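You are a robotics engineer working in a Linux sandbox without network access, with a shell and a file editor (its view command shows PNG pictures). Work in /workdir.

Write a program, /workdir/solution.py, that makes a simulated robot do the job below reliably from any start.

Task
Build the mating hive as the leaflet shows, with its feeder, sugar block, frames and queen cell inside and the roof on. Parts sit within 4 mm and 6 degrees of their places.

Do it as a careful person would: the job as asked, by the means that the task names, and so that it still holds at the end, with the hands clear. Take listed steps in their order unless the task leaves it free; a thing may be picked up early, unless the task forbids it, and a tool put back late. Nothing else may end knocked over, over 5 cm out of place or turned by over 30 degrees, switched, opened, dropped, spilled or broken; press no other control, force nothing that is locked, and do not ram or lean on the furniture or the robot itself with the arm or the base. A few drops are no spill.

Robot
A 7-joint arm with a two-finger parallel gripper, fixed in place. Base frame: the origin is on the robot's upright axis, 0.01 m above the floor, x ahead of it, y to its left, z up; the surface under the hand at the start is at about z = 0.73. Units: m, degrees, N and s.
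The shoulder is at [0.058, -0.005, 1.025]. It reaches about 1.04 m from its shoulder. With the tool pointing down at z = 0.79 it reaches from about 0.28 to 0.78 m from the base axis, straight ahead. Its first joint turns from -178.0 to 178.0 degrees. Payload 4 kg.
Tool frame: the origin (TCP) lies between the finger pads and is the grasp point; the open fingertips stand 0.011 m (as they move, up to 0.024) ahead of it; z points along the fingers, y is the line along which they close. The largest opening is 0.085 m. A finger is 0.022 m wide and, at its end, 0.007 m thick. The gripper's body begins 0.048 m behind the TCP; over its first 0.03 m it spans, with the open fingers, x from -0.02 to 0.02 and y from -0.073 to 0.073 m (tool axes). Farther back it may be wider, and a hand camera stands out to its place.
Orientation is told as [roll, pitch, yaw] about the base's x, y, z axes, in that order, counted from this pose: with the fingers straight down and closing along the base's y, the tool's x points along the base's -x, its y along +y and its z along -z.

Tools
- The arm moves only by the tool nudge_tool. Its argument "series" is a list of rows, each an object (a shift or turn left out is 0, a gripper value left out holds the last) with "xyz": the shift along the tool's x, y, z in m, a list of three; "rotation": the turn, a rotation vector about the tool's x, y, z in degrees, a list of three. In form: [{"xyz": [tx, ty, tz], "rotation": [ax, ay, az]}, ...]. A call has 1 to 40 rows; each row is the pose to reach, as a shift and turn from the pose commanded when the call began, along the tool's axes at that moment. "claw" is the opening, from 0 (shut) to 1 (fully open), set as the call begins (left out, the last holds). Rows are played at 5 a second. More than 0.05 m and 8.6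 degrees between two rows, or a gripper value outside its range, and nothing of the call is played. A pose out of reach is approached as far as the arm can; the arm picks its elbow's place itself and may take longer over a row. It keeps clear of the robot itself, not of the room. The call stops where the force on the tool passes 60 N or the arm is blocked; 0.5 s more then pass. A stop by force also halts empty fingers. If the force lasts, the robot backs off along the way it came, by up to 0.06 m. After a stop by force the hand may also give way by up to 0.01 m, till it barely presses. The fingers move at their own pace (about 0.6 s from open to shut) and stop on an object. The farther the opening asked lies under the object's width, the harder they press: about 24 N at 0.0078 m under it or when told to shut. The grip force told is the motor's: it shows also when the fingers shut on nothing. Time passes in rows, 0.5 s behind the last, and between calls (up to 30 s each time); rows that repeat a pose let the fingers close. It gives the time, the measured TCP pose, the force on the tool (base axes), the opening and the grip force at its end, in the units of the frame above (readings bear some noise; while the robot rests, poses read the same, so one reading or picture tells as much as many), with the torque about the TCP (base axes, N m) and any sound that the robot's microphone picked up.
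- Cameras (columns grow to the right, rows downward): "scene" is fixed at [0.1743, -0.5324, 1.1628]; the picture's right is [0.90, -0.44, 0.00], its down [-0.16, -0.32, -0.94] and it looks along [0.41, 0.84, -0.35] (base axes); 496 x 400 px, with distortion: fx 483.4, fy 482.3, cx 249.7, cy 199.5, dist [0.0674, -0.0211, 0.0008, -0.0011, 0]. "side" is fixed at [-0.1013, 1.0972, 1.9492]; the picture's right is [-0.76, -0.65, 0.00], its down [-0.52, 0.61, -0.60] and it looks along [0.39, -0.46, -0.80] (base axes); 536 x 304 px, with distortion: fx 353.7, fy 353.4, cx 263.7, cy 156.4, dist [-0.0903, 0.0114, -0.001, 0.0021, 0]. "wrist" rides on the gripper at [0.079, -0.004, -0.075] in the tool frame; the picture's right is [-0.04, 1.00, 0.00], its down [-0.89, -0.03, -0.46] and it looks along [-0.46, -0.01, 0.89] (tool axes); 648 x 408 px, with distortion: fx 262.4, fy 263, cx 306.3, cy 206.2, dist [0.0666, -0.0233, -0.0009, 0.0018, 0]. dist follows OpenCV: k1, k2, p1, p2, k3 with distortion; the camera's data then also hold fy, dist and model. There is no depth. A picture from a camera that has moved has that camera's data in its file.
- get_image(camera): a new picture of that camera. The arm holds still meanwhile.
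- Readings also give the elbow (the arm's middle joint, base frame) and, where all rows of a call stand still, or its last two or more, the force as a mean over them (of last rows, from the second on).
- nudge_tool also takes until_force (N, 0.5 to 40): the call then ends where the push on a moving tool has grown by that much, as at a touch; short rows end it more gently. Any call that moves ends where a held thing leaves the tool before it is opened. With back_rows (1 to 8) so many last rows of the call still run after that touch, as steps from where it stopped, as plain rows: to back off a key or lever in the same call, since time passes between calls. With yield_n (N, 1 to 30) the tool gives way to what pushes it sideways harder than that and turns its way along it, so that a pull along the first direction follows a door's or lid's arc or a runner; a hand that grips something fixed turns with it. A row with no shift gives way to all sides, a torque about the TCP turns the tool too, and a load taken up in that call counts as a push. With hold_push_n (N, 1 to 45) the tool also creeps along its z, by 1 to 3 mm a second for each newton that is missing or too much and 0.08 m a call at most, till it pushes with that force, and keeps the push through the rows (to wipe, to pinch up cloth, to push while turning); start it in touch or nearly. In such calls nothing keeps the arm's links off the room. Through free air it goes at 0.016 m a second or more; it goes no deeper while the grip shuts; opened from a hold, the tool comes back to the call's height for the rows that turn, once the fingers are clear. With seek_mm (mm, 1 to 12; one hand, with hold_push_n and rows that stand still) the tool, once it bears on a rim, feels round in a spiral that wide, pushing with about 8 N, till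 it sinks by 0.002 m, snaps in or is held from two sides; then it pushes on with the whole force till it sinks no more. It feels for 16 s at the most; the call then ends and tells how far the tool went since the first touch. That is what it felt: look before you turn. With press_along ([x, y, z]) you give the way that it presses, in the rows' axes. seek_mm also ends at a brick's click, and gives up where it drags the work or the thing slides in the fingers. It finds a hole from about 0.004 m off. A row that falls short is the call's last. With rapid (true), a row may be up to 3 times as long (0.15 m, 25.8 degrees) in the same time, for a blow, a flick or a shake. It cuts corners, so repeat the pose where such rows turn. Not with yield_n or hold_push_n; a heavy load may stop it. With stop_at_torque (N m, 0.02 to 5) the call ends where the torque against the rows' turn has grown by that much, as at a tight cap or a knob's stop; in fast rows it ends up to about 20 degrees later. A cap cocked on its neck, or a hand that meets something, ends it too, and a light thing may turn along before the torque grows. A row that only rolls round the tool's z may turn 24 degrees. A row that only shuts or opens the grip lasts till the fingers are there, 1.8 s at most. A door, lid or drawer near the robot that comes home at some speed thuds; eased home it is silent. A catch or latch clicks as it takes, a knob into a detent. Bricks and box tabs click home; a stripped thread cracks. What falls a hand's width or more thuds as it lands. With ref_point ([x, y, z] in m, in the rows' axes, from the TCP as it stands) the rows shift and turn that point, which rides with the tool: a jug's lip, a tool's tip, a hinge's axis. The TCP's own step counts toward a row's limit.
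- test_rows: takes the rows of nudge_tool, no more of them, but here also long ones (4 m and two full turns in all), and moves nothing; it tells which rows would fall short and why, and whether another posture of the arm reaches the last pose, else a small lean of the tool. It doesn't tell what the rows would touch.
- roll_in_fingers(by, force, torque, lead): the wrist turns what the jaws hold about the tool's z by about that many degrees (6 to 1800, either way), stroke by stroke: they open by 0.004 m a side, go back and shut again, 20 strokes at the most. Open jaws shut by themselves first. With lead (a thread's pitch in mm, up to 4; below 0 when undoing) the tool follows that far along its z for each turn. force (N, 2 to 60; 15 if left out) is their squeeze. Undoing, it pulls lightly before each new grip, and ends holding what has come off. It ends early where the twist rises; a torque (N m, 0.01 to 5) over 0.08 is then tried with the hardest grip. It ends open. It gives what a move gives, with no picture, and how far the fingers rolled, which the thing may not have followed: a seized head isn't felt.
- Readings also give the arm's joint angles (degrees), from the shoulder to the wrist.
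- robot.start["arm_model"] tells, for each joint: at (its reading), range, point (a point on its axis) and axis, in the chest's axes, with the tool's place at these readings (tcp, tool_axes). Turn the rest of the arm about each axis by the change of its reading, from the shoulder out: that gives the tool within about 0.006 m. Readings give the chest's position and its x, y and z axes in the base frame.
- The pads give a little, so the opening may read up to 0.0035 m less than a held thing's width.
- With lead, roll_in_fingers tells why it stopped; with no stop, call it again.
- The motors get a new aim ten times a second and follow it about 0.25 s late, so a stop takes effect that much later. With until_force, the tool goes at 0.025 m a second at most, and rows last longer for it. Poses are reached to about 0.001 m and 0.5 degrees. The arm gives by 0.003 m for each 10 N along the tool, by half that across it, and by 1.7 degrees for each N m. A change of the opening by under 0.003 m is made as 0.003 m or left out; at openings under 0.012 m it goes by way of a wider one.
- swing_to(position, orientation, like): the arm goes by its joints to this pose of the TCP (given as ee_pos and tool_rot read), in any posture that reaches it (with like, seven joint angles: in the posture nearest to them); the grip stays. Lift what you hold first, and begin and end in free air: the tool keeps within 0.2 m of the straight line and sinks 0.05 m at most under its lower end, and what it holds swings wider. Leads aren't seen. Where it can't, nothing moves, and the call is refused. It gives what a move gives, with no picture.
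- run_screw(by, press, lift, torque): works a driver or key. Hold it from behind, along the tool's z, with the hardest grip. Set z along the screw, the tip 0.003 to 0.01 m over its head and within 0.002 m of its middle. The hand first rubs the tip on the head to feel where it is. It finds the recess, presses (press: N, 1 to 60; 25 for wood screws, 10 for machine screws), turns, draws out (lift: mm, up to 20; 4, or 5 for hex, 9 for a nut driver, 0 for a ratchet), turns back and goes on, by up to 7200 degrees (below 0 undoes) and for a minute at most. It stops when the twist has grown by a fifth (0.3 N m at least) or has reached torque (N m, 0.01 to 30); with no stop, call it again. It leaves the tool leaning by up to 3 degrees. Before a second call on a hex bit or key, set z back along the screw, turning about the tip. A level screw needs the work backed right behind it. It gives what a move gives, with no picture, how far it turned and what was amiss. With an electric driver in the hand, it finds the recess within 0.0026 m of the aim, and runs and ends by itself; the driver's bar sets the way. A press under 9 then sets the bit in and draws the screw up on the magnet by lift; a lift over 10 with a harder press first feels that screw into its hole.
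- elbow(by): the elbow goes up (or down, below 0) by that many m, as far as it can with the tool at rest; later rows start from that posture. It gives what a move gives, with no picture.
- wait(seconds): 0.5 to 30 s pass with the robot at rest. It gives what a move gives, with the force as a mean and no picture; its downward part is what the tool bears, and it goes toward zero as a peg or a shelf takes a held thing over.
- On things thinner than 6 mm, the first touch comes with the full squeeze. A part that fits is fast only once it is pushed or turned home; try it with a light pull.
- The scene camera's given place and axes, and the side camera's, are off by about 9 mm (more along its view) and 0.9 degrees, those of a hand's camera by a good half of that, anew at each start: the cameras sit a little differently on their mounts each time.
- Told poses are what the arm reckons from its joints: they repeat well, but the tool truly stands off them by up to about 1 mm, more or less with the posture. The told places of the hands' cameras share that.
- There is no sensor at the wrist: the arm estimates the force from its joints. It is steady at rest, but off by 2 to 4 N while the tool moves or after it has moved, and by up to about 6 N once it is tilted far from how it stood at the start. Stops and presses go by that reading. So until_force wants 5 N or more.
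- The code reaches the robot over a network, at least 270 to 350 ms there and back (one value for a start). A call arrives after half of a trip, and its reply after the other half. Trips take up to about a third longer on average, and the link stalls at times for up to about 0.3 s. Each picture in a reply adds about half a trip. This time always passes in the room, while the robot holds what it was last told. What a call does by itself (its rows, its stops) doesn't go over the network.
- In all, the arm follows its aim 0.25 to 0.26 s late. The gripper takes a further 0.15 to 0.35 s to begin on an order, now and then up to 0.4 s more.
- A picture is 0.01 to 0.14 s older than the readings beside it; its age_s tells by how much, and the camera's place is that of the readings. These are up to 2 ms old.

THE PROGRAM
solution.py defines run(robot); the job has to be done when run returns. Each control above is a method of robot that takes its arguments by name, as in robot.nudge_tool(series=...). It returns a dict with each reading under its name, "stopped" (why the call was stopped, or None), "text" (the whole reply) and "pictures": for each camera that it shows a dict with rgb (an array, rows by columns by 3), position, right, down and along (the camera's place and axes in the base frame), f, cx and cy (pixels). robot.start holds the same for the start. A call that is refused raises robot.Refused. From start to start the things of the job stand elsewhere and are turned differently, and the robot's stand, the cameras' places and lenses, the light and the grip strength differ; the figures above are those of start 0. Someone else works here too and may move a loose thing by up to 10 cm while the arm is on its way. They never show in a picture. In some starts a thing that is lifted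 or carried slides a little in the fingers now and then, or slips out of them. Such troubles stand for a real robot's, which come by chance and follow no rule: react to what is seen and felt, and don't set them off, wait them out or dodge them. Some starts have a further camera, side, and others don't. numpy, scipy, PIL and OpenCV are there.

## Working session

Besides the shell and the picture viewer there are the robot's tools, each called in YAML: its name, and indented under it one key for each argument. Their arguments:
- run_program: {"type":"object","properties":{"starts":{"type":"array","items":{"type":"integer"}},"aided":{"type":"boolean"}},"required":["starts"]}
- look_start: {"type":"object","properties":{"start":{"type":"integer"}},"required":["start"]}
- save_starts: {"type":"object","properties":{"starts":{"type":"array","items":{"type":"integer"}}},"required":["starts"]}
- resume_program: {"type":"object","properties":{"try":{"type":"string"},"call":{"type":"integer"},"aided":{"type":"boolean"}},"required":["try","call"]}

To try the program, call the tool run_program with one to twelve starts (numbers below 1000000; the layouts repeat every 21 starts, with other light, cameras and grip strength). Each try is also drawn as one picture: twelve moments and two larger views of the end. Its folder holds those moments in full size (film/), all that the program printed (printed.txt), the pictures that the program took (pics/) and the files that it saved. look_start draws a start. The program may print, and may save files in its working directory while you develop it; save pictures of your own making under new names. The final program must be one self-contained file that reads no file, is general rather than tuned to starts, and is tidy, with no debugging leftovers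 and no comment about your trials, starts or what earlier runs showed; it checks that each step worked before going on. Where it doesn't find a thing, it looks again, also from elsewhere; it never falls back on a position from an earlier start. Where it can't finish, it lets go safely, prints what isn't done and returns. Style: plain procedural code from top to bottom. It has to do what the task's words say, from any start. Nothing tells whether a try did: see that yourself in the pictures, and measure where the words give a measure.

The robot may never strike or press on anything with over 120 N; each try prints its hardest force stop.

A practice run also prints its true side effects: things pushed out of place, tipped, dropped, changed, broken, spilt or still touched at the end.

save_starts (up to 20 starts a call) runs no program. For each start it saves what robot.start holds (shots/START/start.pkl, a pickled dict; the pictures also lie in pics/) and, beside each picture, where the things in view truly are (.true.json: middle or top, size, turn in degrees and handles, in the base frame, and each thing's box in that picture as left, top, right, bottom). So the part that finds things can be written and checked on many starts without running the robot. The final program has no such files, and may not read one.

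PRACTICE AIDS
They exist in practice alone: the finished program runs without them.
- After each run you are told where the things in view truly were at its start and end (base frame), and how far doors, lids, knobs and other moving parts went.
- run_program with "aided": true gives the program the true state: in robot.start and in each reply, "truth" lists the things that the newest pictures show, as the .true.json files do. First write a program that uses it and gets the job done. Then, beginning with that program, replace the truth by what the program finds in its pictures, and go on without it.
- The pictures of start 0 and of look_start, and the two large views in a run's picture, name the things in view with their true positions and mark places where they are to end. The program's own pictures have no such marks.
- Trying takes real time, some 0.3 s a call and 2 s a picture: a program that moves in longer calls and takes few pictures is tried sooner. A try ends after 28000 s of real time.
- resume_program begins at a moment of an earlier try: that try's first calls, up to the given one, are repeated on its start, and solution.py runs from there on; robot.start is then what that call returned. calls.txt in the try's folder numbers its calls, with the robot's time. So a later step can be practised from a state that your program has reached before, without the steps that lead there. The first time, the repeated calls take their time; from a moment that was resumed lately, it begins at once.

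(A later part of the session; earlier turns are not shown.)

```bash
cd /workdir && cat src/h_job.py
```

```text
# ---------------------------------------------------------------- taking and placing a part

SQUEEZE = 8 * MM
PROBES = np.array([(0, 0, 0), (0, 0, 0), (1, 0, 0), (-1, 0, 0), (0, 1, 0), (0, -1, 0)]) * 1.2 * MM
SETTLES = {"end wall": 12, "entrance wall": 12, "side wall": 12, "sugar block": 12,  # mm from which a part that is
           "frame": 6, "excluder": 6, "bung": 4.7, "queen cell": 6, "roof": 7}  # let go can only end in its place

# A part comes down a little aside and atilt, and is laid against what guides it, one side after the other.
# Each row (mm): shift along it, shift outward, height over its gate, dip of one end, dip of the outer side.
WALL_ENTRY = [(-2, -2, 4, 0, 0), (-2, -2, -3.7, 0, 0), (-2, 1, -3.7, 0, 0), (-2, 1, -7, 4.5, 0),
              (1.3, 1, -7, 4.5, 0), (1.3, 1, -13, 2, 0), (0, 0, -20, 0, 0)]
LID_ENTRY = [(-2, -2, 9, 3, 3), (-2, -2, 2.5, 3, 3), (1.6, -2, 2.5, 3, 3), (1.6, -2, -0.3, 0, 2.7),
             (0, 1.6, -0.3, 0, 2.7), (0, 1.6, -3.5, 0, 0), (0, 0, -4.5, 0, 0)]
ENTRIES = {"end wall": WALL_ENTRY, "entrance wall": WALL_ENTRY, "side wall": WALL_ENTRY, "cover": LID_ENTRY,
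           "roof": np.array(LID_ENTRY) * [-2, -2, 1.3, 1.3, 1.3],
           "feeder": [(0, 1, 4, 0, 0), (0, 1, -3.5, 0, 0), (0, 0, -4, 0, 0)]}


def entry(kind, place):
    """The poses, in its place's axes, by which a part enters that place."""
    seat, straight = place["seat"], [(0, 0, 4, 0, 0), (0, 0, max(-12, 1 - place["gate"] / MM), 0, 0)]
    rows = ENTRIES.get(kind, straight) if place["base"] and place["base"]["kind"] == "floor" else straight
    out = unit(seat[:3, 3] * [1, 1, 0] + [0, 1e-6, 0])
    along = np.cross(out, UP)
    length, width = (extent(kind, pose(axes=seat[:3, :3])) @ np.c_[along, out]).max(0)
    return [inv(seat) @ nudged(seat, np.r_[a * along + b * out + (place["gate"] + height) * UP,
                                           np.cross(UP, along * end / length + out * side / width)])
            for a, b, height, end, side in np.array(rows) * MM]


def holding():
    """Whether the part is still between the fingers."""
    held = NOW["held"]
    return held is not None and held["width"] - NOW["width"] < min(0.003, held["width"] / 2)


def let_go(robot):
    NOW["held"] = None
    set_opening(robot, NOW["width"] + 2 * RELEASE)


def take(robot, thing, grasp):
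    """Close the fingers on a thing."""
    opening, seen = grasp["width"] + 2 * grasp["play"], all_of("floor")[0] if "seat" in thing else thing
    rise(robot)
    set_opening(robot, opening)
    if not (confirm(robot, seen, approach(thing["pose"] @ grasp["tool"], opening)[0]) and review(robot, thing["pose"])):
        raise Trouble("something had been moved")
    way = approach(thing["pose"] @ grasp["tool"], opening)
    above = [T for T in way if T[2, 3] > extent(thing["kind"], thing["pose"])[:, 2].max() + 0.035] or way[:1]
    travel(robot, way[0])
    if not (feel(robot, above) and track(look(robot), seen)):
        raise Trouble(f"the way to the {thing['kind']} isn't as it was")
    tool = thing["pose"] @ grasp["tool"]
    if feel(robot, [shifted(tool, -tool[:3, 2] * size(gap(tool, above[-1])[:3])), tool], 0.003):
        set_opening(robot, grasp["width"] - SQUEEZE)
        trace("closed", thing, grasp)
        if -min(0.004, grasp["width"] / 2) < NOW["width"] - grasp["width"] < 0.003:
            return
        set_opening(robot, opening)
    move(robot, [above[-1]], pace=0.008)
    seen["lost"] = True
    thing.setdefault("failed", []).append((grasp["width"], grasp["play"]))
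    raise Trouble(f"the fingers didn't get hold of the {thing['kind']}")


def pick(robot, thing, grasp):
    """Take a part, see how it sits between the fingers and lift it."""
    take(robot, thing, grasp)
    centred, view = inv(grasp["tool"]), look(robot)
    grip = nudged(centred, gap(centred, inv(NOW["tool"]) @ thing["pose"]) * [1, 0, 1, 0, 1, 0])
    result = fit_grip(view, thing["kind"], NOW["tool"] @ grip, NOW["tool"], [0.5, 0.5, 0.3, 0.2, 0.1, 0.25], np.eye(6)[0])
    trace("gripped", thing, result)
    if result["expected"] > 20 and result["support"] < 0.25:
        let_go(robot)
        thing["lost"] = True
        raise Trouble(f"the {thing['kind']} doesn't sit right between the fingers")
    thing["origin"], thing["width"], NOW["held"] = origin_of(thing), NOW["width"], thing
    learn_grip(view, result["pose"])
    rise(robot)


def slide_hive(robot, plan):
    """Draw the hive over the table by one of its posts or parts."""
    floor = all_of("floor")[0]
    take(robot, plan["thing"], plan["grasp"])
    grip = inv(NOW["aim"]) @ floor["pose"]
    feel(robot, [T @ inv(plan["way"][0]) @ NOW["aim"] for T in plan["way"][1:]], 0.003, 20)
    T = NOW["tool"] @ grip
    relocate(floor, upright(np.r_[T[:2, 3], floor["pose"][2, 3]], yaw_of(T)))
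    let_go(robot)


def inspect(robot, place):
    """Look at the held part and at what it is to go into; False if that isn't there."""
    if not holding():
        raise Trouble(f"the {NOW['held']['kind']} slipped out")
    view = look(robot)
    return not place["base"] or track(view, place["base"])


def standing_out(thing, T):
    """How far a thing's highest corner stands above where it would be at the pose T."""
    return (extent(thing["kind"], thing["pose"]) - extent(thing["kind"], T))[:, 2].max()


def over(place):
    """The way of the hand that brings the held part down to just over its place."""
    return way_out(raised(pose_of(place), place["gate"] + HOVER) @ inv(NOW["held"]["grip"]), load())[::-1]


def line_up(robot, place):
    """Bring the held part just over its place; gives the pose to aim at, or None if it doesn't get there."""
    travel(robot, over(place)[0])
    if not feel(robot, over(place)):
        return None
    for _ in range(4):
        if not inspect(robot, place):
            return None
        target = pose_of(place)
        if place["base"] and place["base"]["kind"] == "floor":
            target = shifted(target, guide_offset(NOW["view"], NOW["held"]["kind"]))
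        tool = raised(target, place["gate"] + HOVER) @ inv(NOW["held"]["grip"])
        trace("aim", NOW["held"], gap(NOW["aim"], tool))
        if near(NOW["aim"], tool, 0.0025, 1):
            break
        feel(robot, [tool])
    return shifted(target, -0.6 * gap(NOW["aim"], NOW["tool"])[:3] * [1, 1, 0])


def thread_in(robot, way):
    """Feel along these tool poses; where a guide stops the hand sideways, go on from there."""
    short = np.zeros(3)
    for T in way:
        sideways = abs(gap(NOW["aim"], T)[2]) < 0.5 * MM
        if not feel(robot, [shifted(T, short)], 0.0015, 7):
            trace("met", sideways, gap(T, NOW["aim"])[:3] * 1e3, NOW["force"])
            if not sideways:
                return
            short = gap(T, NOW["aim"])[:3] * [1, 1, 0]


def lower_in(robot, place, probe):
    """Lower the held part into its place, aiming aside by `probe`; if it catches, lift it out and give False."""
    held, target = NOW["held"], line_up(robot, place)
    if target is None:
        return False
    target, held["touched"] = target @ pose(probe), True
    way = [target @ T for T in entry(held["kind"], place)]
    thread_in(robot, [T @ inv(held["grip"]) for T in way])
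    there = inspect(robot, place)
    trace("lowered", held, place, standing_out(held, pose_of(place)), not NOW["stopped"])
    if there and standing_out(held, way[-1]) < 0.004:
        feel(robot, [raised(target, -0.002) @ inv(held["grip"])], 0.003 if place["gate"] > 0.03 else 0.0015, 7)
        there = inspect(robot, place)
        trace("lowered", held, place, standing_out(held, pose_of(place)), not NOW["stopped"])
    left = standing_out(held, pose_of(place))
    if there and left < (SETTLES.get(held["kind"], 3.5) if place["base"] else 8) * MM:
        return True
    move(robot, [raised(NOW["aim"], max(place["gate"] - left, 0) + HOVER)], pace=0.004)
    return False


def best_place(places):
    """Of these places, one where the held part is easily put with the grip it has."""
    held, found = NOW["held"], []
    grasp, obstacles = dict(tool=inv(held["grip"]), width=held["width"]), boxes_of(all_but(held))
    costs = [effort(pose_of(p) @ grasp["tool"], p["gate"], 1.1) + p.get("crowding", 0) for p in places]
    for k in np.argsort(costs):
        if costs[k] == np.inf or len(found) == 12:
            break
        if (cost := costs[k] + place_cost(held, pose_of(places[k]), grasp, obstacles, -MM)) < np.inf:
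            found.append((cost, k))
    if not found:
        raise Trouble(f"the {held['kind']} can't be placed with this grip")
    return places[min(found)[1]]


def put_down(robot, places):
    """Bring the held part to the best of these places and let go of it there."""
    held = NOW["held"]
    for probe in PROBES:
        rise(robot)
        place = best_place(places)
        if (not place["base"] or confirm(robot, place["base"], over(place)[0])) and lower_in(robot, place, probe):
            let_go(robot)
            held["pose"] = pose_of(place)
            return
    raise Trouble(f"the {held['kind']} doesn't go in")


def free_hand(robot):
    """Put back what the hand still holds, or note that it has slipped out; then lift the hand."""
    held = NOW["held"]
    if holding():
        put_down(robot, [held.pop("origin")] if "origin" in held else parking_places(held))
    elif held:
        held["pose"], held["lost"], NOW["held"] = grounded(held["kind"], held["pose"], NOW["table"]), True, None
        set_opening(robot, held["width"] + 2 * RELEASE)
    rise(robot)


def press_home(robot, kind, T):
    """Press with the shut fingers on the top of a part until it is at the pose T."""
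    top = put(T, UP * extent(kind)[:, 2].max())
    tool = eased(from_polar(*polar(pose(top + 0.04 * UP))[:3]))
    tips = put(tool, corners(carried(0)[:2]))
    touch = shifted(tool, top - tips[tips[:, 2] < tips[:, 2].min() + MM].mean(0))
    set_opening(robot, 0)
    travel(robot, way_out(raised(touch, 0.015), load())[-1])
    for force in (30, 40):
        feel(robot, [raised(touch, 0.008)])
        feel(robot, [raised(touch, -0.028)], 0.001, force)
        trace("pressed", gap(touch, NOW["tool"])[:3] * 1e3, NOW["force"], NOW["stopped"][:30])
        left = gap(touch, NOW["tool"])[2]
        move(robot, [raised(touch, 0.015)], pace=0.004)
        if left < 1.5 * MM:
            break


# ---------------------------------------------------------------- the job

def examine(robot, part, place):
    """Measure from two sides how a part sits in the hive; True if it is in this place."""
    floor, middle = place["base"], middle_of(part["kind"])
    views = look_around(robot, put(part["pose"], middle), 0.24, 2)
    hive = measure(views, floor, floor["pose"], 0.004, RESTING)
    trace("examine", floor, hive)
    if convincing(hive) and hive["expected"] > 80:
        relocate(floor, hive["pose"])
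    seated = measure(views, part, pose_of(place), 0.003, spread(0.003, 0.0007, 0.3, 2))
    askew = measure_freely(views, part, pose_of(place))
    trace("examine", dict(part, pose=pose_of(place)), seated, askew)
    result = askew if merit(askew) > merit(seated) + 0.12 else seated
    if convincing(result):
        part["pose"] = result["pose"]
    else:
        seek(robot, part)
    off = gap(pose(middle), inv(pose_of(place)) @ part["pose"] @ pose(middle))
    return size(off[:3]) < 4 * MM and size(off[3:5] if part["kind"] in ROUND else off[3:]) < 6 * DEG


def built_in(robot, step):
    """Whether a part sits in this step's place; it then counts as a part of the hive."""
    for part in all_of(step[0]):
        place = min(hive_places(step), key=lambda p: size(gap(part["pose"], pose_of(p))))
        if "seat" not in part and near(part["pose"], pose_of(place), 0.006, 20):
            if step[0] == "bung":
                press_home(robot, "bung", pose_of(place))
            if examine(robot, part, place):
                part["seat"], part["pose"] = place["seat"], pose_of(place)
                update_hive()
                trace("placed", part)
                return True
    return False


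def do_step(robot, steps):
    """Build in the part of the first of these steps."""
    step, stuck = steps[0], False
    for _ in range(16):
        try:
            free_hand(robot)
            for thing in all_of("floor") + all_of(step[0]):
                if "lost" in thing:
                    seek(robot, thing)
            if built_in(robot, step):
                return
            plan = next_move(steps)
            trace("plan", step, plan)
            if plan is None and stuck:
                break
            if stuck := plan is None:
                for thing in all_of(step[0]):
                    thing.update({} if "seat" in thing else dict(lost=True))
            elif "way" in plan:
                slide_hive(robot, plan)
            else:
                pick(robot, plan["thing"], plan["grasp"])
                put_down(robot, [plan["place"]] if plan["parking"] else hive_places(step))
        except (Trouble, robot.Refused) as trouble:
            print(f"{step[0]}: {trouble}; trying again")
    raise Trouble(f"found no way to build in the {step[0]}")


def leave(robot):
    """End with the hand empty and clear of everything."""
    try:
        free_hand(robot)
    except (Trouble, robot.Refused):
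        if holding():
            feel(robot, [raised(NOW["aim"], NOW["table"] - NOW["aim"][2, 3])])
            let_go(robot)
        glide(robot, way_out(NOW["aim"], load()), 0.012, 3.0)


def run(robot):
    THINGS.clear()
    NOW.update({"held": None, "eye fix": np.eye(4), "table": NOMINAL_TABLE})
    note(robot.start)
    NOW.update(aim=NOW["tool"], mount=inv(NOW["tool"]) @ camera_pose(robot.start["pictures"]["wrist"]))
    steps = list(STEPS)
    try:
        find_everything(robot)
        steps = steps_in_order()
        while steps:
            do_step(robot, steps)
            del steps[0]
        print("The hive is built.")
    except (Trouble, robot.Refused) as trouble:
        print(f"Stopped: {trouble}. Not built in:", ", ".join(step[0] for step in steps))
    leave(robot)
```

```bash
cd /workdir && cat src/e_plan.py
```

```text
# ---------------------------------------------------------------- the leaflet's steps and the grips (mm)

STEPS = [("feeder", 75.5, 0, 16), ("sugar block", 75.5, 0, 20),
         ("end wall", 104.85, 0, 16), ("entrance wall", -104.85, 0, 16),
         ("side wall", 0, 59.95, 16), ("side wall", 0, -59.95, 16),
         ("frame", -74.8, 0, 28.1), ("frame", -38.8, 0, 28.1), ("frame", -2.9, 0, 28.1),
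         ("excluder", 28.0, 0, 28.1), ("cover", 0, 0, 116),
         ("bung", 71.8, 0, 116.4), ("queen cell", -57.2, 0, 94.5), ("roof", 0, 0, 108.4)]
GATES = {"feeder": 22.4, "sugar block": 74, "frame": 116, "excluder": 116}  # where a part meets the hive, if not at 122
GUIDES = {"sugar block": "feeder", "frame": "side wall", "excluder": "side wall", "bung": "cover", "queen cell": "cover"}


def grip_on(heading, width, low, top, x=0.0, y=0.0, play=7.0, ledge=100.0, tilt=60, cost=0.0):
    """A pinch along `heading` (degrees) on the stretch from `low` to `top`, over a ledge of that half width."""
    return dict(heading=heading * DEG, width=width * MM, low=low * MM, top=top * MM, place=np.array([x, y]) * MM,
                play=play * MM, ledge=ledge * MM, tilt=tilt, cost=cost)


GRIPS = {
    "feeder": [grip_on(0, 47.2, 32, 58)]
              + [grip_on(90, 2.9, 42, 58, y=side * 41.15, tilt=30, cost=8) for side in (1, -1)],
    "sugar block": [grip_on(0, 37, 57, 72), grip_on(90, 72, 57, 72, play=6, cost=2),
                    grip_on(0, 37, 45, 72, cost=-1), grip_on(90, 72, 45, 72, play=6)],
    "end wall": [grip_on(0, 9.2, 79, 100)],
    "entrance wall": [grip_on(0, 9.2, 79, 100)],
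    "side wall": [grip_on(90, 9.4, 68, 95), grip_on(0, 50.4, 91, 100, x=-3.9, play=3, ledge=4.7, tilt=40, cost=5)],
    "frame": [grip_on(0, 18.2, 73.6, 92)],
    "excluder": [grip_on(0, 12.4, 73.6, 92)],
    "cover": [grip_on(0, 50.2, 7.5, 22), grip_on(90, 16, 7.5, 22)],
    "bung": [grip_on(heading, 33.8, 7.5, 20) for heading in range(0, 180, 30)],
    "queen cell": [grip_on(heading, 21, 29, 42) for heading in range(0, 180, 30)],
    "roof": [grip_on(90, 20.2, 43, 65), grip_on(0, 79, 43, 65, play=3, cost=1)],
    "floor": [grip_on(heading, 27, 96, 120, x, y) for heading, x, y in grid([0, 90], [-102.4, 102.4], [-57.5, 57.5])],
}

# Pinches that set a toppled part upright: axis, width, middle and the fingers' angles about the axis.
ALL_ROUND = range(0, 360, 10)
WALL_FACES = [(0, 9.2, (0, y, z), ALL_ROUND[::2]) for y, z in grid([-40, 0, 40], [10, 50, 90]) if (y, z) != (0, 50)]
LUGS = [(2, 9.7, (3 * face, 66 * end, 82.7), face * (90 + end * np.arange(0, 46, 15)))
        for face, end in grid([1, -1], [1, -1])]
TURNING_GRIPS = {
    "feeder": [(0, 47.2, (0, 0, 29), ALL_ROUND)] + [(2, 58, (0, y, 29), ALL_ROUND) for y in (35, -35)],
    "sugar block": [(axis, width, (0, 0, 36), ALL_ROUND) for axis, width in enumerate((37, 72, 72))],
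    "end wall": WALL_FACES,
    "entrance wall": WALL_FACES,
    "side wall": [(0, 50.4, (-3.9, side * y, z), side * np.array(tilts)) for side in (1, -1)
                  for y, z, tilts in ((9.2, 95.7, (130, 140, 150)), (3, 102.5, (90,)))]
                 + [(1, 9.4, (x, 0, z), ALL_ROUND[::2]) for x, z in grid([-80, 0, 80], [14, 78])],
    "frame": LUGS + [(0, width, (0, end * y, z), ALL_ROUND[::2]) for end in (1, -1)
                     for width, y, z in ((18.2, 50, 78), (12.6, 47, 15))],
    "excluder": LUGS + [(0, width, (0, end * y, z), ALL_ROUND[::2]) for end in (1, -1)
                        for width, y, z in ((12.4, 50, 78), (4.4, 42, 15))],
    "bung": [(1, 33.8, (0, 0, z), ALL_ROUND) for z in (13, 7)],
    "queen cell": [(1, 21, (0, 0, z), ALL_ROUND) for z in (34, 29)],
}
RELEASE = 3 * MM
HOVER = 13 * MM


@functools.cache
def grasps(kind, toppled=False):
    """Tool poses in a part's axes, tilted about the line along which the fingers close."""
    found = []
    for grip, flip in itertools.product(GRIPS[kind], (0, np.pi)):
        for tilt in np.arange(-grip["tilt"], grip["tilt"] + 1, 5) * DEG:
            axes = spin([0, 0, grip["heading"] + flip + np.pi / 2]) @ spin([0, tilt, 0]) @ FINGERS_DOWN
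            middle = np.r_[grip["place"], (grip["low"] + grip["top"]) / 2]
            tip = grip["low"] + min(0.011 * abs(np.sin(tilt)), grip["ledge"] * abs(np.tan(tilt)))
            ahead = (middle[2] - tip) / np.cos(tilt) - fingertip(grip["width"])
            cost = grip["cost"] + abs(tilt) / (12 * DEG) + (tilt / (30 * DEG)) ** 2 + 4 * max(-axes[2, 0], 0)
            if axes[2, 0] > -0.8:
                found.append(dict(grip, tool=pose(middle + ahead * axes[:, 2], axes), cost=cost))
    found += [dict(grasp, play=2.5 * MM, cost=grasp["cost"] + 5) for grasp in found if grasp["play"] > 5 * MM]
    pinches = TURNING_GRIPS.get(kind, []) if toppled or kind not in SLOTS else []
    for (axis, width, middle, tilts), flip in itertools.product(pinches, (1, -1)):
        for tilt in tilts:
            across = flip * np.eye(3)[axis]
            fingers = spin(flip * tilt * DEG * across) @ np.eye(3)[axis - 1]
            ahead = min(width / 8, 6) * MM - fingertip(width * MM)
            tool = pose(np.array(middle) * MM + ahead * fingers, np.c_[np.cross(across, fingers), across, fingers])
            found.append(dict(width=width * MM, play=(3 if kind in SLOTS else 6) * MM, tool=tool, cost=14))
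    own = boxes(SHAPES[kind], np.eye(4))
    return [dict(grasp, corners=put(grasp["tool"], corners(carried(grasp["width"])))) for grasp in found
            if room_along([grasp["tool"]], carried(grasp["width"])[8:], own) > 3 * MM]


# ---------------------------------------------------------------- choosing grips and places

def place_on(base, seat, gate=0.0):
    """A place for a part: its pose in the axes of `base` (None: on the table), and how deep it sinks into it."""
    return dict(base=base, seat=seat, gate=gate)


def pose_of(place):
    return place["base"]["pose"] @ place["seat"] if place["base"] else place["seat"]


def hive_places(step, both_ways=False):
    """The places of a step's part in the hive, one for each way round that it may sit."""
    kind, *position = step
    count = 12 if kind in ROUND else 2 if both_ways else symmetries(kind, np.eye(4))
    return [place_on(all_of("floor")[0], upright(np.array(position) * MM, 2 * np.pi * k / count),
                     (GATES.get(kind, 122) - position[2]) * MM) for k in range(count)]


def slot_places(kind):
    """The places of a part in the stand."""
    return [place_on(stand, upright(slot, yaw), 0.0215)
            for stand in all_of("stand") for slot in slots_for(kind) for yaw in (0, np.pi)]


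def effort(tools, lift, limit=0.95):
    """What it costs the arm to take these tool poses and to lift them straight up."""
    worst = np.maximum(strain(tools), strain(tools + lift * np.outer([0, 0, 1, 0], [0, 0, 0, 1])))
    level = np.maximum(tools[..., 2, 2] + 0.35, 0)
    return np.where((worst < limit) & (level < 0.5), 3 * worst ** 2 + 80 * level, np.inf)


def tightness(way, width, obstacles, least=MM):
    """What it costs that the hand passes close to other things on this way."""
    hand = carried(width)
    fingers, body = room_along(way, hand[:4], obstacles), room_along(way, hand[4:], obstacles)
    if fingers < least or body < least + 2 * MM:
        return np.inf
    return 2 * max(1 - fingers / (6 * MM), 0) + 4 * max(1 - body / (15 * MM), 0)


def approach(T, width):
    """The way of the empty hand from above the things on the table to T, at last along its own axis."""
    back = -T[:3, 2]
    if back[2] > 0.35:
        return way_out(T, carried(width), back)[::-1]
    return way_out(shifted(T, 0.06 * back), carried(width))[::-1] + [shifted(T, 0.03 * back), T]


def pick_cost(thing, T, grasp):
    tool, opening = T @ grasp["tool"], grasp["width"] + 2 * grasp["play"]
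    obstacles = boxes_of(all_but(thing))
    lift = way_out(tool, carried(grasp["width"], thing["kind"], inv(grasp["tool"])))
    return tightness(approach(tool, opening), opening, obstacles) + tightness(lift, grasp["width"], obstacles)


def place_cost(thing, T, grasp, obstacles, least=MM):
    lift = way_out(T @ grasp["tool"], carried(grasp["width"], thing["kind"], inv(grasp["tool"])))
    return tightness(lift, grasp["width"] + 2 * RELEASE, obstacles, least)


def efforts_at(options, places):
    """The arm's effort for each place (rows) and each of these grasps (columns); none if the table is in the way."""
    tools = np.array([grasp["tool"] for grasp in options])
    hands = np.array([grasp["corners"] for grasp in options])
    return np.array([np.where((hands @ pose_of(place)[2, :3]).min(1) + pose_of(place)[2, 3] > NOW["table"],
                              effort(pose_of(place) @ tools, place["gate"] + HOVER), np.inf) for place in places])


def cheapest_route(costs, goals, regrips):
    """The cheapest chain of (stop, grasp) from stop 0 to one of the goals; empty if there is none."""
    remaining, route, stop = np.full(len(costs), np.inf), [], 0
    remaining[goals] = 0
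    for _ in range(regrips):
        remaining = np.minimum(remaining, (costs + (costs + remaining[:, None]).min(0)).min(1) + 12)
    onward = costs + remaining[:, None]
    while stop not in goals:
        totals = costs[stop] + onward.min(0)
        if totals.min() == np.inf:
            return []
        grasp = np.argmin(totals)
        route += [(stop, grasp), (stop := np.argmin(onward[:, grasp]), grasp)]
    return route


def best_move(thing, origin, places, spots=(), sliding=False):
    """The first move on the cheapest way of a thing from `origin` to one of the places; None if there is none.

    On the way it may be put down at some of the spots, for a new grip."""
    stops, goals = [origin, *places, *spots], range(1, 1 + len(places))
    options = grasps(thing["kind"], thing["pose"][2, 2] < 0.98)
    costs = np.array([g["cost"] for g in options]) / 2 + efforts_at(options, stops)
    costs += [[stop.get("crowding", 0)] for stop in stops]
    costs[0] += [4 * thing.get("failed", []).count((g["width"], g["play"])) for g in options]
    positions = np.array([pose_of(stop)[:3, 3] for stop in stops])
    staying = boxes_of([t for t in all_but(thing) if not (sliding and ("seat" in t or t["kind"] == "floor"))])
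    best, checked = None, set()
    for attempt in range(800):
        route = cheapest_route(costs, goals, 3 if spots else 0)
        if checked.issuperset(route) or best and attempt > 60:
            break
        for stop, grasp in set(route) - checked:
            checked.add((stop, grasp))
            pair = thing, pose_of(stops[stop]), options[grasp]
            costs[stop, grasp] += place_cost(*pair, staying) if stop in goals else pick_cost(*pair)
            if stop > goals[-1] and costs[stop, grasp] == np.inf:
                costs[goals.stop:][size(positions[goals.stop:] - positions[stop]) < 0.05] += 0.1
        cost = sum(costs[pair] for pair in route) + 6 * (len(route) - 2)
        if cost < (best["cost"] if best else np.inf):
            best = dict(thing=thing, grasp=options[route[0][1]], origin=origin, place=stops[route[1][0]],
                        cost=cost, parking=len(route) > 2)
    return best


def origin_of(thing):
    """The place where a thing is now."""
    for base, gate in [(t, 0.0215) for t in all_of("stand")] + [(t, 0.006) for t in all_of("plug block")] + [
            (t, 0.106) for t in all_of("floor")]:
        seat, bottom = inv(base["pose"]) @ thing["pose"], SHAPES[base["kind"]][0]
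        if (np.abs(seat[:2, 3] - bottom["middle"][:2]) < bottom["half"][:2]).all() and seat[2, 3] > 4 * MM:
            return place_on(base, seat, gate)
    return place_on(None, thing["pose"], 0.01)


def on_table(points):
    """Whether each set of points lies where the table is known to be."""
    return (points[..., :2] @ NOW["table edges"][:, :2].T + NOW["table edges"][:, 2] < 0).all((-1, -2))


def parking_places(thing):
    """Free places where a part could be put down for a new grip."""
    kind, toppled = thing["kind"], thing["pose"][2, 2] < 0.9
    slots = slot_places(kind) + [p for step in STEPS if step[0] == kind == "side wall" for p in hive_places(step, True)]
    plates, others = boxes_of([t for t in all_but(thing) if t["kind"] in SLOTS])[1:], boxes_of(all_but(thing))[1:]
    places = [p for p in slots if clearance(boxes(SHAPES[kind], pose_of(p)), plates) > 2 * MM]
    spots = grid(*[np.arange(-1, 1, 0.045 if toppled else 0.03)] * 2, [NOW["table"]])
    for rest in rests(kind)[kind in SLOTS:None if toppled and kind in TURNING_GRIPS else 1]:
        rest = shifted(rest, -middle_of(kind, rest) * [1, 1, 0])
        yaws = np.arange(0, 360 if toppled else 360 / symmetries(kind, rest), 30) * DEG
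        for spot, yaw in itertools.product(spots[on_table(spots[:, None])], yaws):
            T = upright(spot, yaw) @ rest
            room = clearance(boxes(SHAPES[kind], T), others, 0.08)
            if room > 0.018 and on_table(spot + 0.6 * (extent(kind, T) - spot)):
                places.append(dict(place_on(None, T, 0.01), crowding=2 - room / 0.04))
    return places


def move_for(step, parking=False):
    """The cheapest first move of a part of this step toward its place; None if there is none."""
    moves = [best_move(thing, origin_of(thing), hive_places(step), parking_places(thing) if parking else [])
             for thing in all_of(step[0]) if "seat" not in thing]
    return min(filter(None, moves), key=lambda move: move["cost"], default=None)


def best_slide(floor, way):
    """The cheapest grip by which the hive can be slid along this way; None if there is none."""
    moves = []
    for part in [floor] + [t for t in THINGS if "seat" in t and (t["kind"] == "cover" or "wall" in t["kind"])]:
        places = [place_on(None, T @ part.get("seat", np.eye(4))) for T in way]
        move = best_move(part, places[0], places[-1:], sliding=True)
        if move and strain(np.array([pose_of(p) for p in places]) @ move["grasp"]["tool"]).max() < 0.95:
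            moves.append(dict(move, way=way))
    return min(moves, key=lambda move: move["cost"], default=None)


def best_shift(steps):
    """The shortest slide of the hive that brings these steps within reach; None if there is none."""
    floor = all_of("floor")[0]
    start, rows = floor["pose"], boxes([block(-149.5, 125, -80, 80, 1, 150)], np.eye(4))
    obstacles = boxes_of([t for t in all_but(floor) if "seat" not in t])[1:]
    shifts = grid(*[np.arange(-8, 9) * 0.015] * 2, [0], [0], [0], np.arange(-10, 11) * 9 * DEG)
    try:
        for shift in shifts[np.argsort(size(shifts * [1, 1, 0, 0, 0, 0.1]))][1:]:
            way = [nudged(start, shift * share) for share in np.linspace(0, 1, 9)]
            relocate(floor, way[-1])
            least = min(0.012, room_along(way[:1], rows, obstacles) - MM)
            if (on_table(put(way[-1], 0.7 * corners(rows))) and room_along(way[::-2], rows, obstacles) > least
                    and all(efforts_at(grasps(step[0]), hive_places(step)).min() < 1.5 for step in steps)
                    and move_for(steps[0])):
                relocate(floor, start)
                if move := best_slide(floor, way):
                    return move
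    finally:
        relocate(floor, start)
    return None


def next_move(steps):
    """The next move toward the first of these steps: straight, by a new grip, or with the hive drawn nearer."""
    move = move_for(steps[0])
    if move and move["cost"] < 16:
        return move
    return move_for(steps[0], parking=True) or move or best_shift(steps)


def steps_in_order():
    """The leaflet's steps, of the two side walls the farther one first."""
    steps = list(STEPS)
    steps[4:6] = sorted(steps[4:6], key=lambda step: -size(pose_of(hive_places(step)[0])[:3, 3] - SHOULDER))
    return steps
```

```bash
cd /workdir && cat src/d_motion.py; sed -n 34,60p runs/020_start98/calls.txt | cut -c1-260
```

```text
# ---------------------------------------------------------------- what is known

NOW = {}  # the arm, the camera's mount, the table's height, the thing in the hand
THINGS = []  # each with its kind and pose; "seat" in the floor's axes once built in, "grip" in the tool's while held


class Trouble(Exception):
    """A step didn't work out."""


def all_of(kind):
    return [thing for thing in THINGS if thing["kind"] == kind]


def all_but(*some):
    return [thing for thing in THINGS if not any(thing is one for one in some)]


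def boxes_of(things):
    """The boxes that the hand has to keep clear of: the table and these things."""
    rows = [boxes([slab(3000, 3000, -50, 0)], pose(UP * NOW["table"]))]
    for thing in things:
        rows.append(boxes(SHAPES[thing["kind"]], thing["pose"]))
        if thing["kind"] == "leaflet":
            rows[-1][:, 3:6] += 0.012
    return np.concatenate(rows)


def moved_boxes(rows, T):
    return np.c_[put(T, rows[:, :3]), rows[:, 3:6], (rows[:, 6:].reshape(-1, 3) @ T[:3, :3].T).reshape(-1, 9)]


def carried(width, kind=None, grip=None):
    """The boxes of the hand and of what it holds, in the tool's axes."""
    return np.concatenate([boxes(hand_shape(width), np.eye(4))] + ([boxes(SHAPES[kind], grip)] if kind else []))


def load():
    held = NOW["held"]
    return carried(NOW["width"], held["kind"], held["grip"]) if held else carried(NOW["width"])


def room_along(way, rows, obstacles):
    return min(clearance(moved_boxes(rows, T), obstacles) for T in way)


# ---------------------------------------------------------------- ways of the arm

SHOULDER = np.array([0.06, 0.0, 1.025])
UPPER_ARM, FOREARM, HAND = 0.4208, 0.3143, 0.3095
FULL_OPENING = 0.085
HEADROOM = 0.025


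def posture(T):
    """With the elbow up: the distance from shoulder to wrist, the wrist's bend and roll, and the elbow's sway."""
    fingers = T[..., :3, 2]
    reach = T[..., :3, 3] - HAND * fingers - SHOULDER
    stretch, ahead, aside = size(reach), unit(reach), unit(np.cross(UP, reach))
    level = np.clip((stretch ** 2 + FOREARM ** 2 - UPPER_ARM ** 2) / (2 * stretch * FOREARM), -1, 1)[..., None]
    forearm = ahead * level + np.cross(aside, ahead) * np.sqrt(1 - level ** 2)
    under = np.cross(aside, forearm)
    straight = np.maximum(0.3 - dot(fingers, under), 0)
    hinge = np.cross(forearm, fingers + straight[..., None] * under)
    return (stretch, np.arccos(np.clip(dot(forearm, fingers), -1, 1)),
            np.arctan2(dot(hinge, T[..., :3, 0]), -dot(hinge, T[..., :3, 1])),
            straight * (0.5 + 2 * np.abs(dot(fingers, aside))))


def strain(T):
    """0 where the arm is at ease with this tool pose, above 1 where it can't take it."""
    stretch, bend, roll, sway = posture(T)
    return np.max([sway, (stretch - 0.68) / 0.042, (0.42 - stretch) / 0.1, (bend / DEG - 100) / 16,
                   (np.abs(roll) / DEG - 135) / 33], axis=0)


def polar(T):
    """A tool pose as bearing, radius, height, lean (about two axes) and roll; at roll 0 the camera is outward."""
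    out = T[:2, 3] - SHOULDER[:2]
    bearing = np.arctan2(out[1], out[0])
    axes = spin([0, 0, -bearing]) @ T[:3, :3]
    lean = unit(np.cross(axes[:, 2], UP)) * np.arccos(np.clip(-axes[2, 2], -1, 1))
    roll = yaw_of(spin(-lean) @ axes @ FINGERS_DOWN) % (2 * np.pi) - np.pi
    return np.r_[bearing, size(out), T[2, 3], lean[:2], roll]


def from_polar(bearing, radius, height, sway=0.0, lean=0.0, roll=0.0):
    return pose([SHOULDER[0] + radius * np.cos(bearing), SHOULDER[1] + radius * np.sin(bearing), height],
                spin([0, 0, bearing]) @ spin([sway, lean, 0]) @ spin([0, 0, roll + np.pi]) @ FINGERS_DOWN)


def eased(T):
    """T, leaning in or out about the TCP by as little as the arm needs to take it."""
    if strain(T) < 0.95:
        return T
    angles, across = np.arange(-50, 51), unit(np.cross(UP, T[:3, 3] - SHOULDER))
    options = np.tile(T, (len(angles), 1, 1))
    options[:, :3, :3] = Rotation.from_rotvec(np.outer(angles * DEG, across)).as_matrix() @ T[:3, :3]
    return options[np.argmin(np.abs(angles) + 1000 * np.maximum(strain(options) - 0.95, 0))]


def depth_under(T, rows):
    """How far the lowest of these boxes hangs below the height at which things are carried."""
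    return NOW["skyline"] + HEADROOM - put(T, corners(rows))[:, 2].min()


def way_out(T, rows, along=UP):
    """The way from T in a straight line to the height at which things are carried."""
    way = [T]
    while (depth := depth_under(way[-1], rows)) > MM:
        way.append(eased(shifted(T, way[-1][:3, 3] - T[:3, 3] + along * min(depth / along[2], 0.02))))
    return way


def way_across(A, B, rows):
    """A way round the robot from A to B, above the things on the table; None if there is none."""
    first, last, obstacles = polar(A), polar(B), boxes_of(all_but(NOW["held"]))
    height, ends = max(first[2], last[2]), [(first, posture(A)[2]), (last, posture(B)[2])]
    for end, wrist_roll in ends:
        end[5] += 2 * np.pi * round((wrist_roll - end[5]) / (2 * np.pi))
    detours = [[]] + [[np.r_[end[0], radius, height + rise, 0, 0, wrist_roll] for end, wrist_roll in ends]
                      for radius, rise in ((0.52, 0.0), (0.45, 0.1))]
    least = min(0.015, room_along([A, B], rows, obstacles) - 3 * MM)
    for detour in detours:
        stops, way = [first] + detour + [last], []
        for a, b in zip(stops, stops[1:]):
            count = 1 + int(np.max(np.abs(b - a) / [4 * DEG, 0.03, 0.03, 6 * DEG, 6 * DEG, 8 * DEG]))
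            way += [from_polar(*between) for between in np.linspace(a, b, count + 1)[1:]]
        way = [eased(raised(T, max(depth_under(T, rows), 0))) for T in way[:-1]] + [B]
        steady = np.abs(np.diff(posture(np.array([A] + way))[2])).max() < 1
        if steady and strain(np.array(way[:-1] or way)).max() < 1.1 and room_along(way, rows, obstacles) > least:
            return way
    return None


# ---------------------------------------------------------------- moving the arm

def note(reply):
    axes = Rotation.from_euler("xyz", reply["tool_rot"], degrees=True).as_matrix() @ FINGERS_DOWN
    NOW.update(tool=pose(reply["ee_pos"], axes), width=reply["gripper_width"], joints=reply["joint angles"],
               force=np.array(reply["wrist_force"]), stopped=reply["stopped"] or "")
    if NOW["held"]:
        NOW["held"]["pose"] = NOW["tool"] @ NOW["held"]["grip"]
    tops = [extent(t["kind"], t["pose"])[:, 2].max() for t in all_but(NOW["held"], *all_of("leaflet"))]
    NOW["skyline"] = max(tops + [NOW["table"] + 0.13])


def play(robot, poses, **options):
    """One call of the arm through these tool poses; keeps track of the pose that is commanded."""
    start = NOW["aim"]
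    steps = [inv(start) @ T for T in poses]
    reply = robot.nudge_tool(series=[dict(xyz=T[:3, 3].tolist(), rotation=(turn_of(T) / DEG).tolist())
                                     for T in steps], **options)
    note(reply)
    arrived = not NOW["stopped"] and "out of reach" not in reply["text"]
    NOW["aim"] = poses[-1] if arrived and "hold_push_n" not in options else NOW["tool"]
    if row := re.search(r"row (\d+).*row's line", NOW["stopped"]):
        A, B = ([start] + list(poses))[int(row[1]) - 1:][:2]
        way = gap(A, B)
        NOW["aim"] = shifted(A, unit(way[:3]) * dot(gap(A, NOW["tool"])[:3], unit(way[:3])))
    return arrived


def glide(robot, poses, pace=0.03, turn=6.0, **options):
    """Go through these tool poses, by `pace` metres and `turn` degrees a row at most; False if stopped."""
    poses = [NOW["aim"]] + list(poses)
    legs = [gap(A, B) for A, B in zip(poses, poses[1:])]
    marks = np.r_[0, np.cumsum([max(size(g[:3]) / pace, size(g[3:]) / DEG / turn, 1e-6) for g in legs])]
    calls = int(marks[-1] // 37) + 1
    for call in range(calls):
        length = marks[-1] / calls
        speeds = np.ones(int(np.ceil(length)))
        if pace > 0.005 and length > 2:
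            speeds = np.r_[0.4, speeds[1:], 0.6, 0.25]
        rows = []
        for mark in length * (call + np.cumsum(speeds) / speeds.sum()):
            k = min(np.searchsorted(marks, mark), len(legs)) - 1
            rows.append(nudged(poses[k], legs[k] * (mark - marks[k]) / (marks[k + 1] - marks[k])))
        if not play(robot, rows, **options):
            return False
    return True


def set_opening(robot, width):
    play(robot, [NOW["aim"]], claw=float(np.clip(width / FULL_OPENING, 0, 1)))


def move(robot, poses, **options):
    """Go through these tool poses in free air, where the pose that is measured tells the one commanded."""
    if not glide(robot, poses, **options):
        raise Trouble(NOW["stopped"] or "the arm fell short")
    miss = gap(NOW["aim"], NOW["tool"])
    NOW["aim"] = nudged(NOW["aim"], miss if size(miss[:3]) > 0.002 or size(miss[3:]) > DEG else miss / 5)


def feel(robot, poses, pace=0.004, force=8):
    """Go through these tool poses slowly; False if the hand met something."""
    return glide(robot, poses, pace, 2.0, until_force=force)


def rise(robot):
    """Go straight up to the height at which things are carried."""
    way = way_out(NOW["aim"], load())
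    if len(way) > 1:
        move(robot, way[1:], pace=0.012, turn=3.0)


def travel(robot, T):
    """Go to a tool pose above the things on the table."""
    rise(robot)
    way = way_across(NOW["aim"], T, load())
    if way is None:
        raise Trouble("no free way")
    move(robot, way, pace=0.035, turn=7.5)
    if abs(NOW["joints"][2]) > 30:
        note(robot.elbow(by=0.15))


def unwind(robot, T):
    """Take the plain posture, with the elbow up, at the tool pose T."""
    bearing, *_, roll = polar(T)
    turn = Rotation.from_matrix(T[:3, :3] @ FINGERS_DOWN).as_euler("xyz", degrees=True)
    note(robot.swing_to(position=T[:3, 3].tolist(), orientation=turn.tolist(),
                        like=[bearing / DEG, 20, 0, 85, 0, 70, -roll / DEG]))
    NOW["aim"] = NOW["tool"] if NOW["stopped"] else T
34 123.4 s nudge_tool
35 125.5 s nudge_tool
36 125.9 s get_image
37 130.0 s nudge_tool
38 134.2 s nudge_tool
39 136.8 s elbow
40 142.4 s nudge_tool
41 145.1 s nudge_tool
42 146.1 s nudge_tool
43 151.8 s nudge_tool
44 154.7 s nudge_tool
45 155.7 s nudge_tool
46 161.3 s nudge_tool
47 163.9 s nudge_tool
48 165.0 s nudge_tool
49 170.7 s nudge_tool
50 173.3 s nudge_tool
51 174.4 s nudge_tool
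52 180.0 s nudge_tool
53 182.7 s nudge_tool
54 183.7 s nudge_tool
55 189.3 s nudge_tool
56 192.2 s nudge_tool
57 196.4 s nudge_tool
58 203.9 s nudge_tool
59 204.2 s get_image
60 206.5 s nudge_tool
```

```bash
cd /workdir && cat dev.py | head -70; ls runs/020_start98 | head
```

```text
import pickle as _pickle, time as _time, traceback as _tb
np.set_printoptions(precision=1, suppress=True, linewidth=190, floatmode='fixed')
_run = run
_K6 = np.array([1e3, 1e3, 1e3, 57.3, 57.3, 57.3])
_TR = []
def _r(r): return '%.2f/%d/%.2f' % (r['support'], r['expected'], r['paint'])
def _say(*a):
    _TR.append('%4d %6.1f ' % (NOW['L'].calls, NOW['L'].t) + ' '.join(str(x) for x in a)); open('trace.txt', 'a').write(_TR[-1] + '\n')
def _own(T, g): return np.r_[g[:3] @ T[:3, :3], g[3:] @ T[:3, :3]] * _K6
def trace(what, *a):
    if what == 'grip':
        h = NOW['held']; tool = tool_of(NOW['view']); T = a[0][0]['pose']
        _say('  grip', '%d' % a[0][0]['expected'], *['%.2f' % r['sharp'] for r in a[0]], 'SLID %d %s' % (a[1], _own(tool, gap(T, a[0][a[1]]['pose']))) if a[1] else '', 'pic', NOW['L'].pics)
    elif what in ('confirm', 'track', 'guide', 'neighbour', 'gripped', 'examine'): _say(' ', what, a[0]['kind'], *[x for r in a[1:] for x in (_r(r), _own(a[0]['pose'], gap(a[0]['pose'], r['pose'])))], 'pic', NOW['L'].pics)
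    elif what == 'guesses': _say(' guesses', a[0]['kind'], *['%.2f%s' % (merit(r), 'L' * ('leaning' in r)) for r in sorted(a[1], key=merit)[::-1][:5]])
    elif what == 'floor': _say(' floor', _r(a[0]))
    elif what == 'known':
        TT = _truth(NOW['L'].truths); _say('KNOWN', len(THINGS), missing(), *['%s %s' % (t['kind'], e) for t in THINGS if (e := _err(t, TT)) is not None and (size(e[:3]) > 4 or abs(e[3]) > 2)])
    elif what == 'sought':
        t = dict(kind=a[0]['kind'], pose=a[1]['pose']); c = extent(t['kind'], t['pose']); c = (c.max(0) + c.min(0)) / 2
        _say('SOUGHT', t['kind'], _r(a[1]), gap(a[0]['pose'], t['pose']) * _K6, 'tilt %.0f' % np.degrees(np.arccos(np.clip(t['pose'][2, 2], -1, 1))), 'L' * ('leaning' in a[1]), 'true', [((np.array(q['t']['centre']) - c) * 1e3, q['t']['tilt']) for q in _truth(NOW['L'].truths[-3:]) if q['kind'] == t['kind']], 'pic', NOW['L'].pics)
    elif what == 'closed': _say(' closed', '%.1f of %.1f' % (NOW['width'] * 1e3, a[1]['width'] * 1e3), 'F', NOW['force'])
    elif what == 'aim': _say(' aim', _own(a[0]['pose'], a[1]), 'arm', _own(a[0]['pose'], gap(NOW['aim'], NOW['tool'])), 'F', NOW['force'])
    elif what == 'lowered': _say(' lowered, left %.1f' % (a[2] * 1e3), 'free' if a[3] else 'STOP', _own(a[0]['pose'], gap(pose_of(a[1]), a[0]['pose'])), 'arm', _own(a[0]['pose'], gap(NOW['aim'], NOW['tool'])), 'F', NOW['force'])
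    elif what == 'plan':
        p = a[1]; _say('PLAN', a[0], p and 'cost %.1f width %.1f tilt %.0f %s' % (p['cost'], p['grasp']['width'] * 1e3, np.degrees(np.arccos(-p['grasp']['tool'][2, 2])), 'PARK' if p.get('parking') else 'SLIDE' if 'way' in p else ''), 'q', np.array(NOW['joints']))
    elif what == 'placed':
        F = [t for t in _truth([NOW['L'].truth]) if t['kind'] == 'floor']
        for t in _truth([NOW['L'].truth]):
            if t['kind'] == a[0]['kind'] and size(t['pose'][:2, 3] - a[0]['pose'][:2, 3]) < 0.015: _say('PLACED', t['kind'], _own(a[0]['pose'], gap(a[0]['pose'], t['pose']))[:3], 'tilt', t['t']['tilt'], 'z', F and (t['pose'][2, 3] - F[0]['pose'][2, 3]).round(4))
    elif what == 'calibrated': _say('CAL', *['%d' % (100 * merit(r)) for r in a[0]], 'discord %.1f' % a[1], gap(np.eye(4), NOW['eye fix']) * _K6, 'z %.4f' % a[2][2, 3])
    else: _say(what, *a)
_print = print
def print(*a): _print(*a); _say('PRINT', *a)
_KIND={'hive floor':'floor','notched hive wall':'side wall','entrance wall':'entrance wall','end wall':'end wall','comb frame':'frame','queen excluder':'excluder','hive feeder':'feeder','sugar block':'sugar block','inner cover':'cover','queen cell':'queen cell','feed hole bung':'bung','hive roof':'roof','plug block':'plug block','hive parts stand':'stand','leaflet':'leaflet'}
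def _truth(lists):
    out = []
    for l in lists:
        new = []
        for t in l or []:
            if t['name'] in _KIND:
                k = _KIND[t['name']]; P = upright(np.r_[t['centre'][:2], t['foot_top_z'][0]], t['yaw'] * DEG)
                if k == 'floor': P = P @ pose([0.016, 0, 0])
                if k == 'leaflet': P = P @ pose([0, -0.0225, 0.1328], spin([60.1 * DEG, 0, 0]))
                new.append(dict(kind=k, pose=P, t=t))
        out = [o for o in out if not any(n['kind'] == o['kind'] and (n['kind'] not in ('frame', 'side wall') or size(n['pose'][:3, 3] - o['pose'][:3, 3]) < 0.015) for n in new)] + new
    return out
def _err(t, TT):
    c = [q for q in TT if q['kind'] == t['kind']]
    if not c: return None
    q = min(c, key=lambda q: size(q['pose'][:3, 3] - t['pose'][:3, 3])); g = gap(q['pose'], t['pose']) * _K6
    s = 360 / symmetries(t['kind'], np.eye(4)); a = 0 if t['kind'] in ROUND else (np.degrees(yaw_of(t['pose'] @ inv(q['pose']))) + s / 2) % s - s / 2
    return np.r_[g[:3], a]
class _Log:
    def __init__(s, robot):
        s._r = robot; s.Refused = robot.Refused; s.start = robot.start; s.log = [('start', {}, s._slim(robot.start), None)]; s.calls = 0; s.pics = 0; s.t = 0; s.truths = [robot.start.get('truth')]; s.truth = None
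    def _slim(s, r):
        r = dict(r); r['pictures'] = {k: {a: b for a, b in p.items() if a != 'rgb'} for k, p in r.get('pictures', {}).items()}; return r
    def __getattr__(s, name):
        def call(**kw):
            NOW['L'] = s
            r = getattr(s._r, name)(**kw); s.calls += 1; s.t = r.get('t', s.t); x = dict(tool=NOW.get('tool'), width=NOW.get('width'), tag=NOW.get('tag'))
            if name == 'get_image':
                s.pics += 1; s.truth = r.get('truth'); s.truths.append(s.truth)
                x.update(things=[dict(t, held=t is NOW['held']) for t in THINGS], fix=NOW['eye fix'], table=NOW['table'])
            s.log.append((name, kw, s._slim(r), x))
            odd = [l for l in r['text'].split('\n') if name != 'elbow' and any(w in l for w in ('sound', 'heard', 'thud', 'click', 'out of reach'))]
            if odd or (r.get('stopped') and 'row\'s line' not in r['stopped']): _say('!!', name, r.get('stopped'), odd)
calls.txt
film
film.png
log.pkl
pics
printed.txt
solution.py
trace.txt
```

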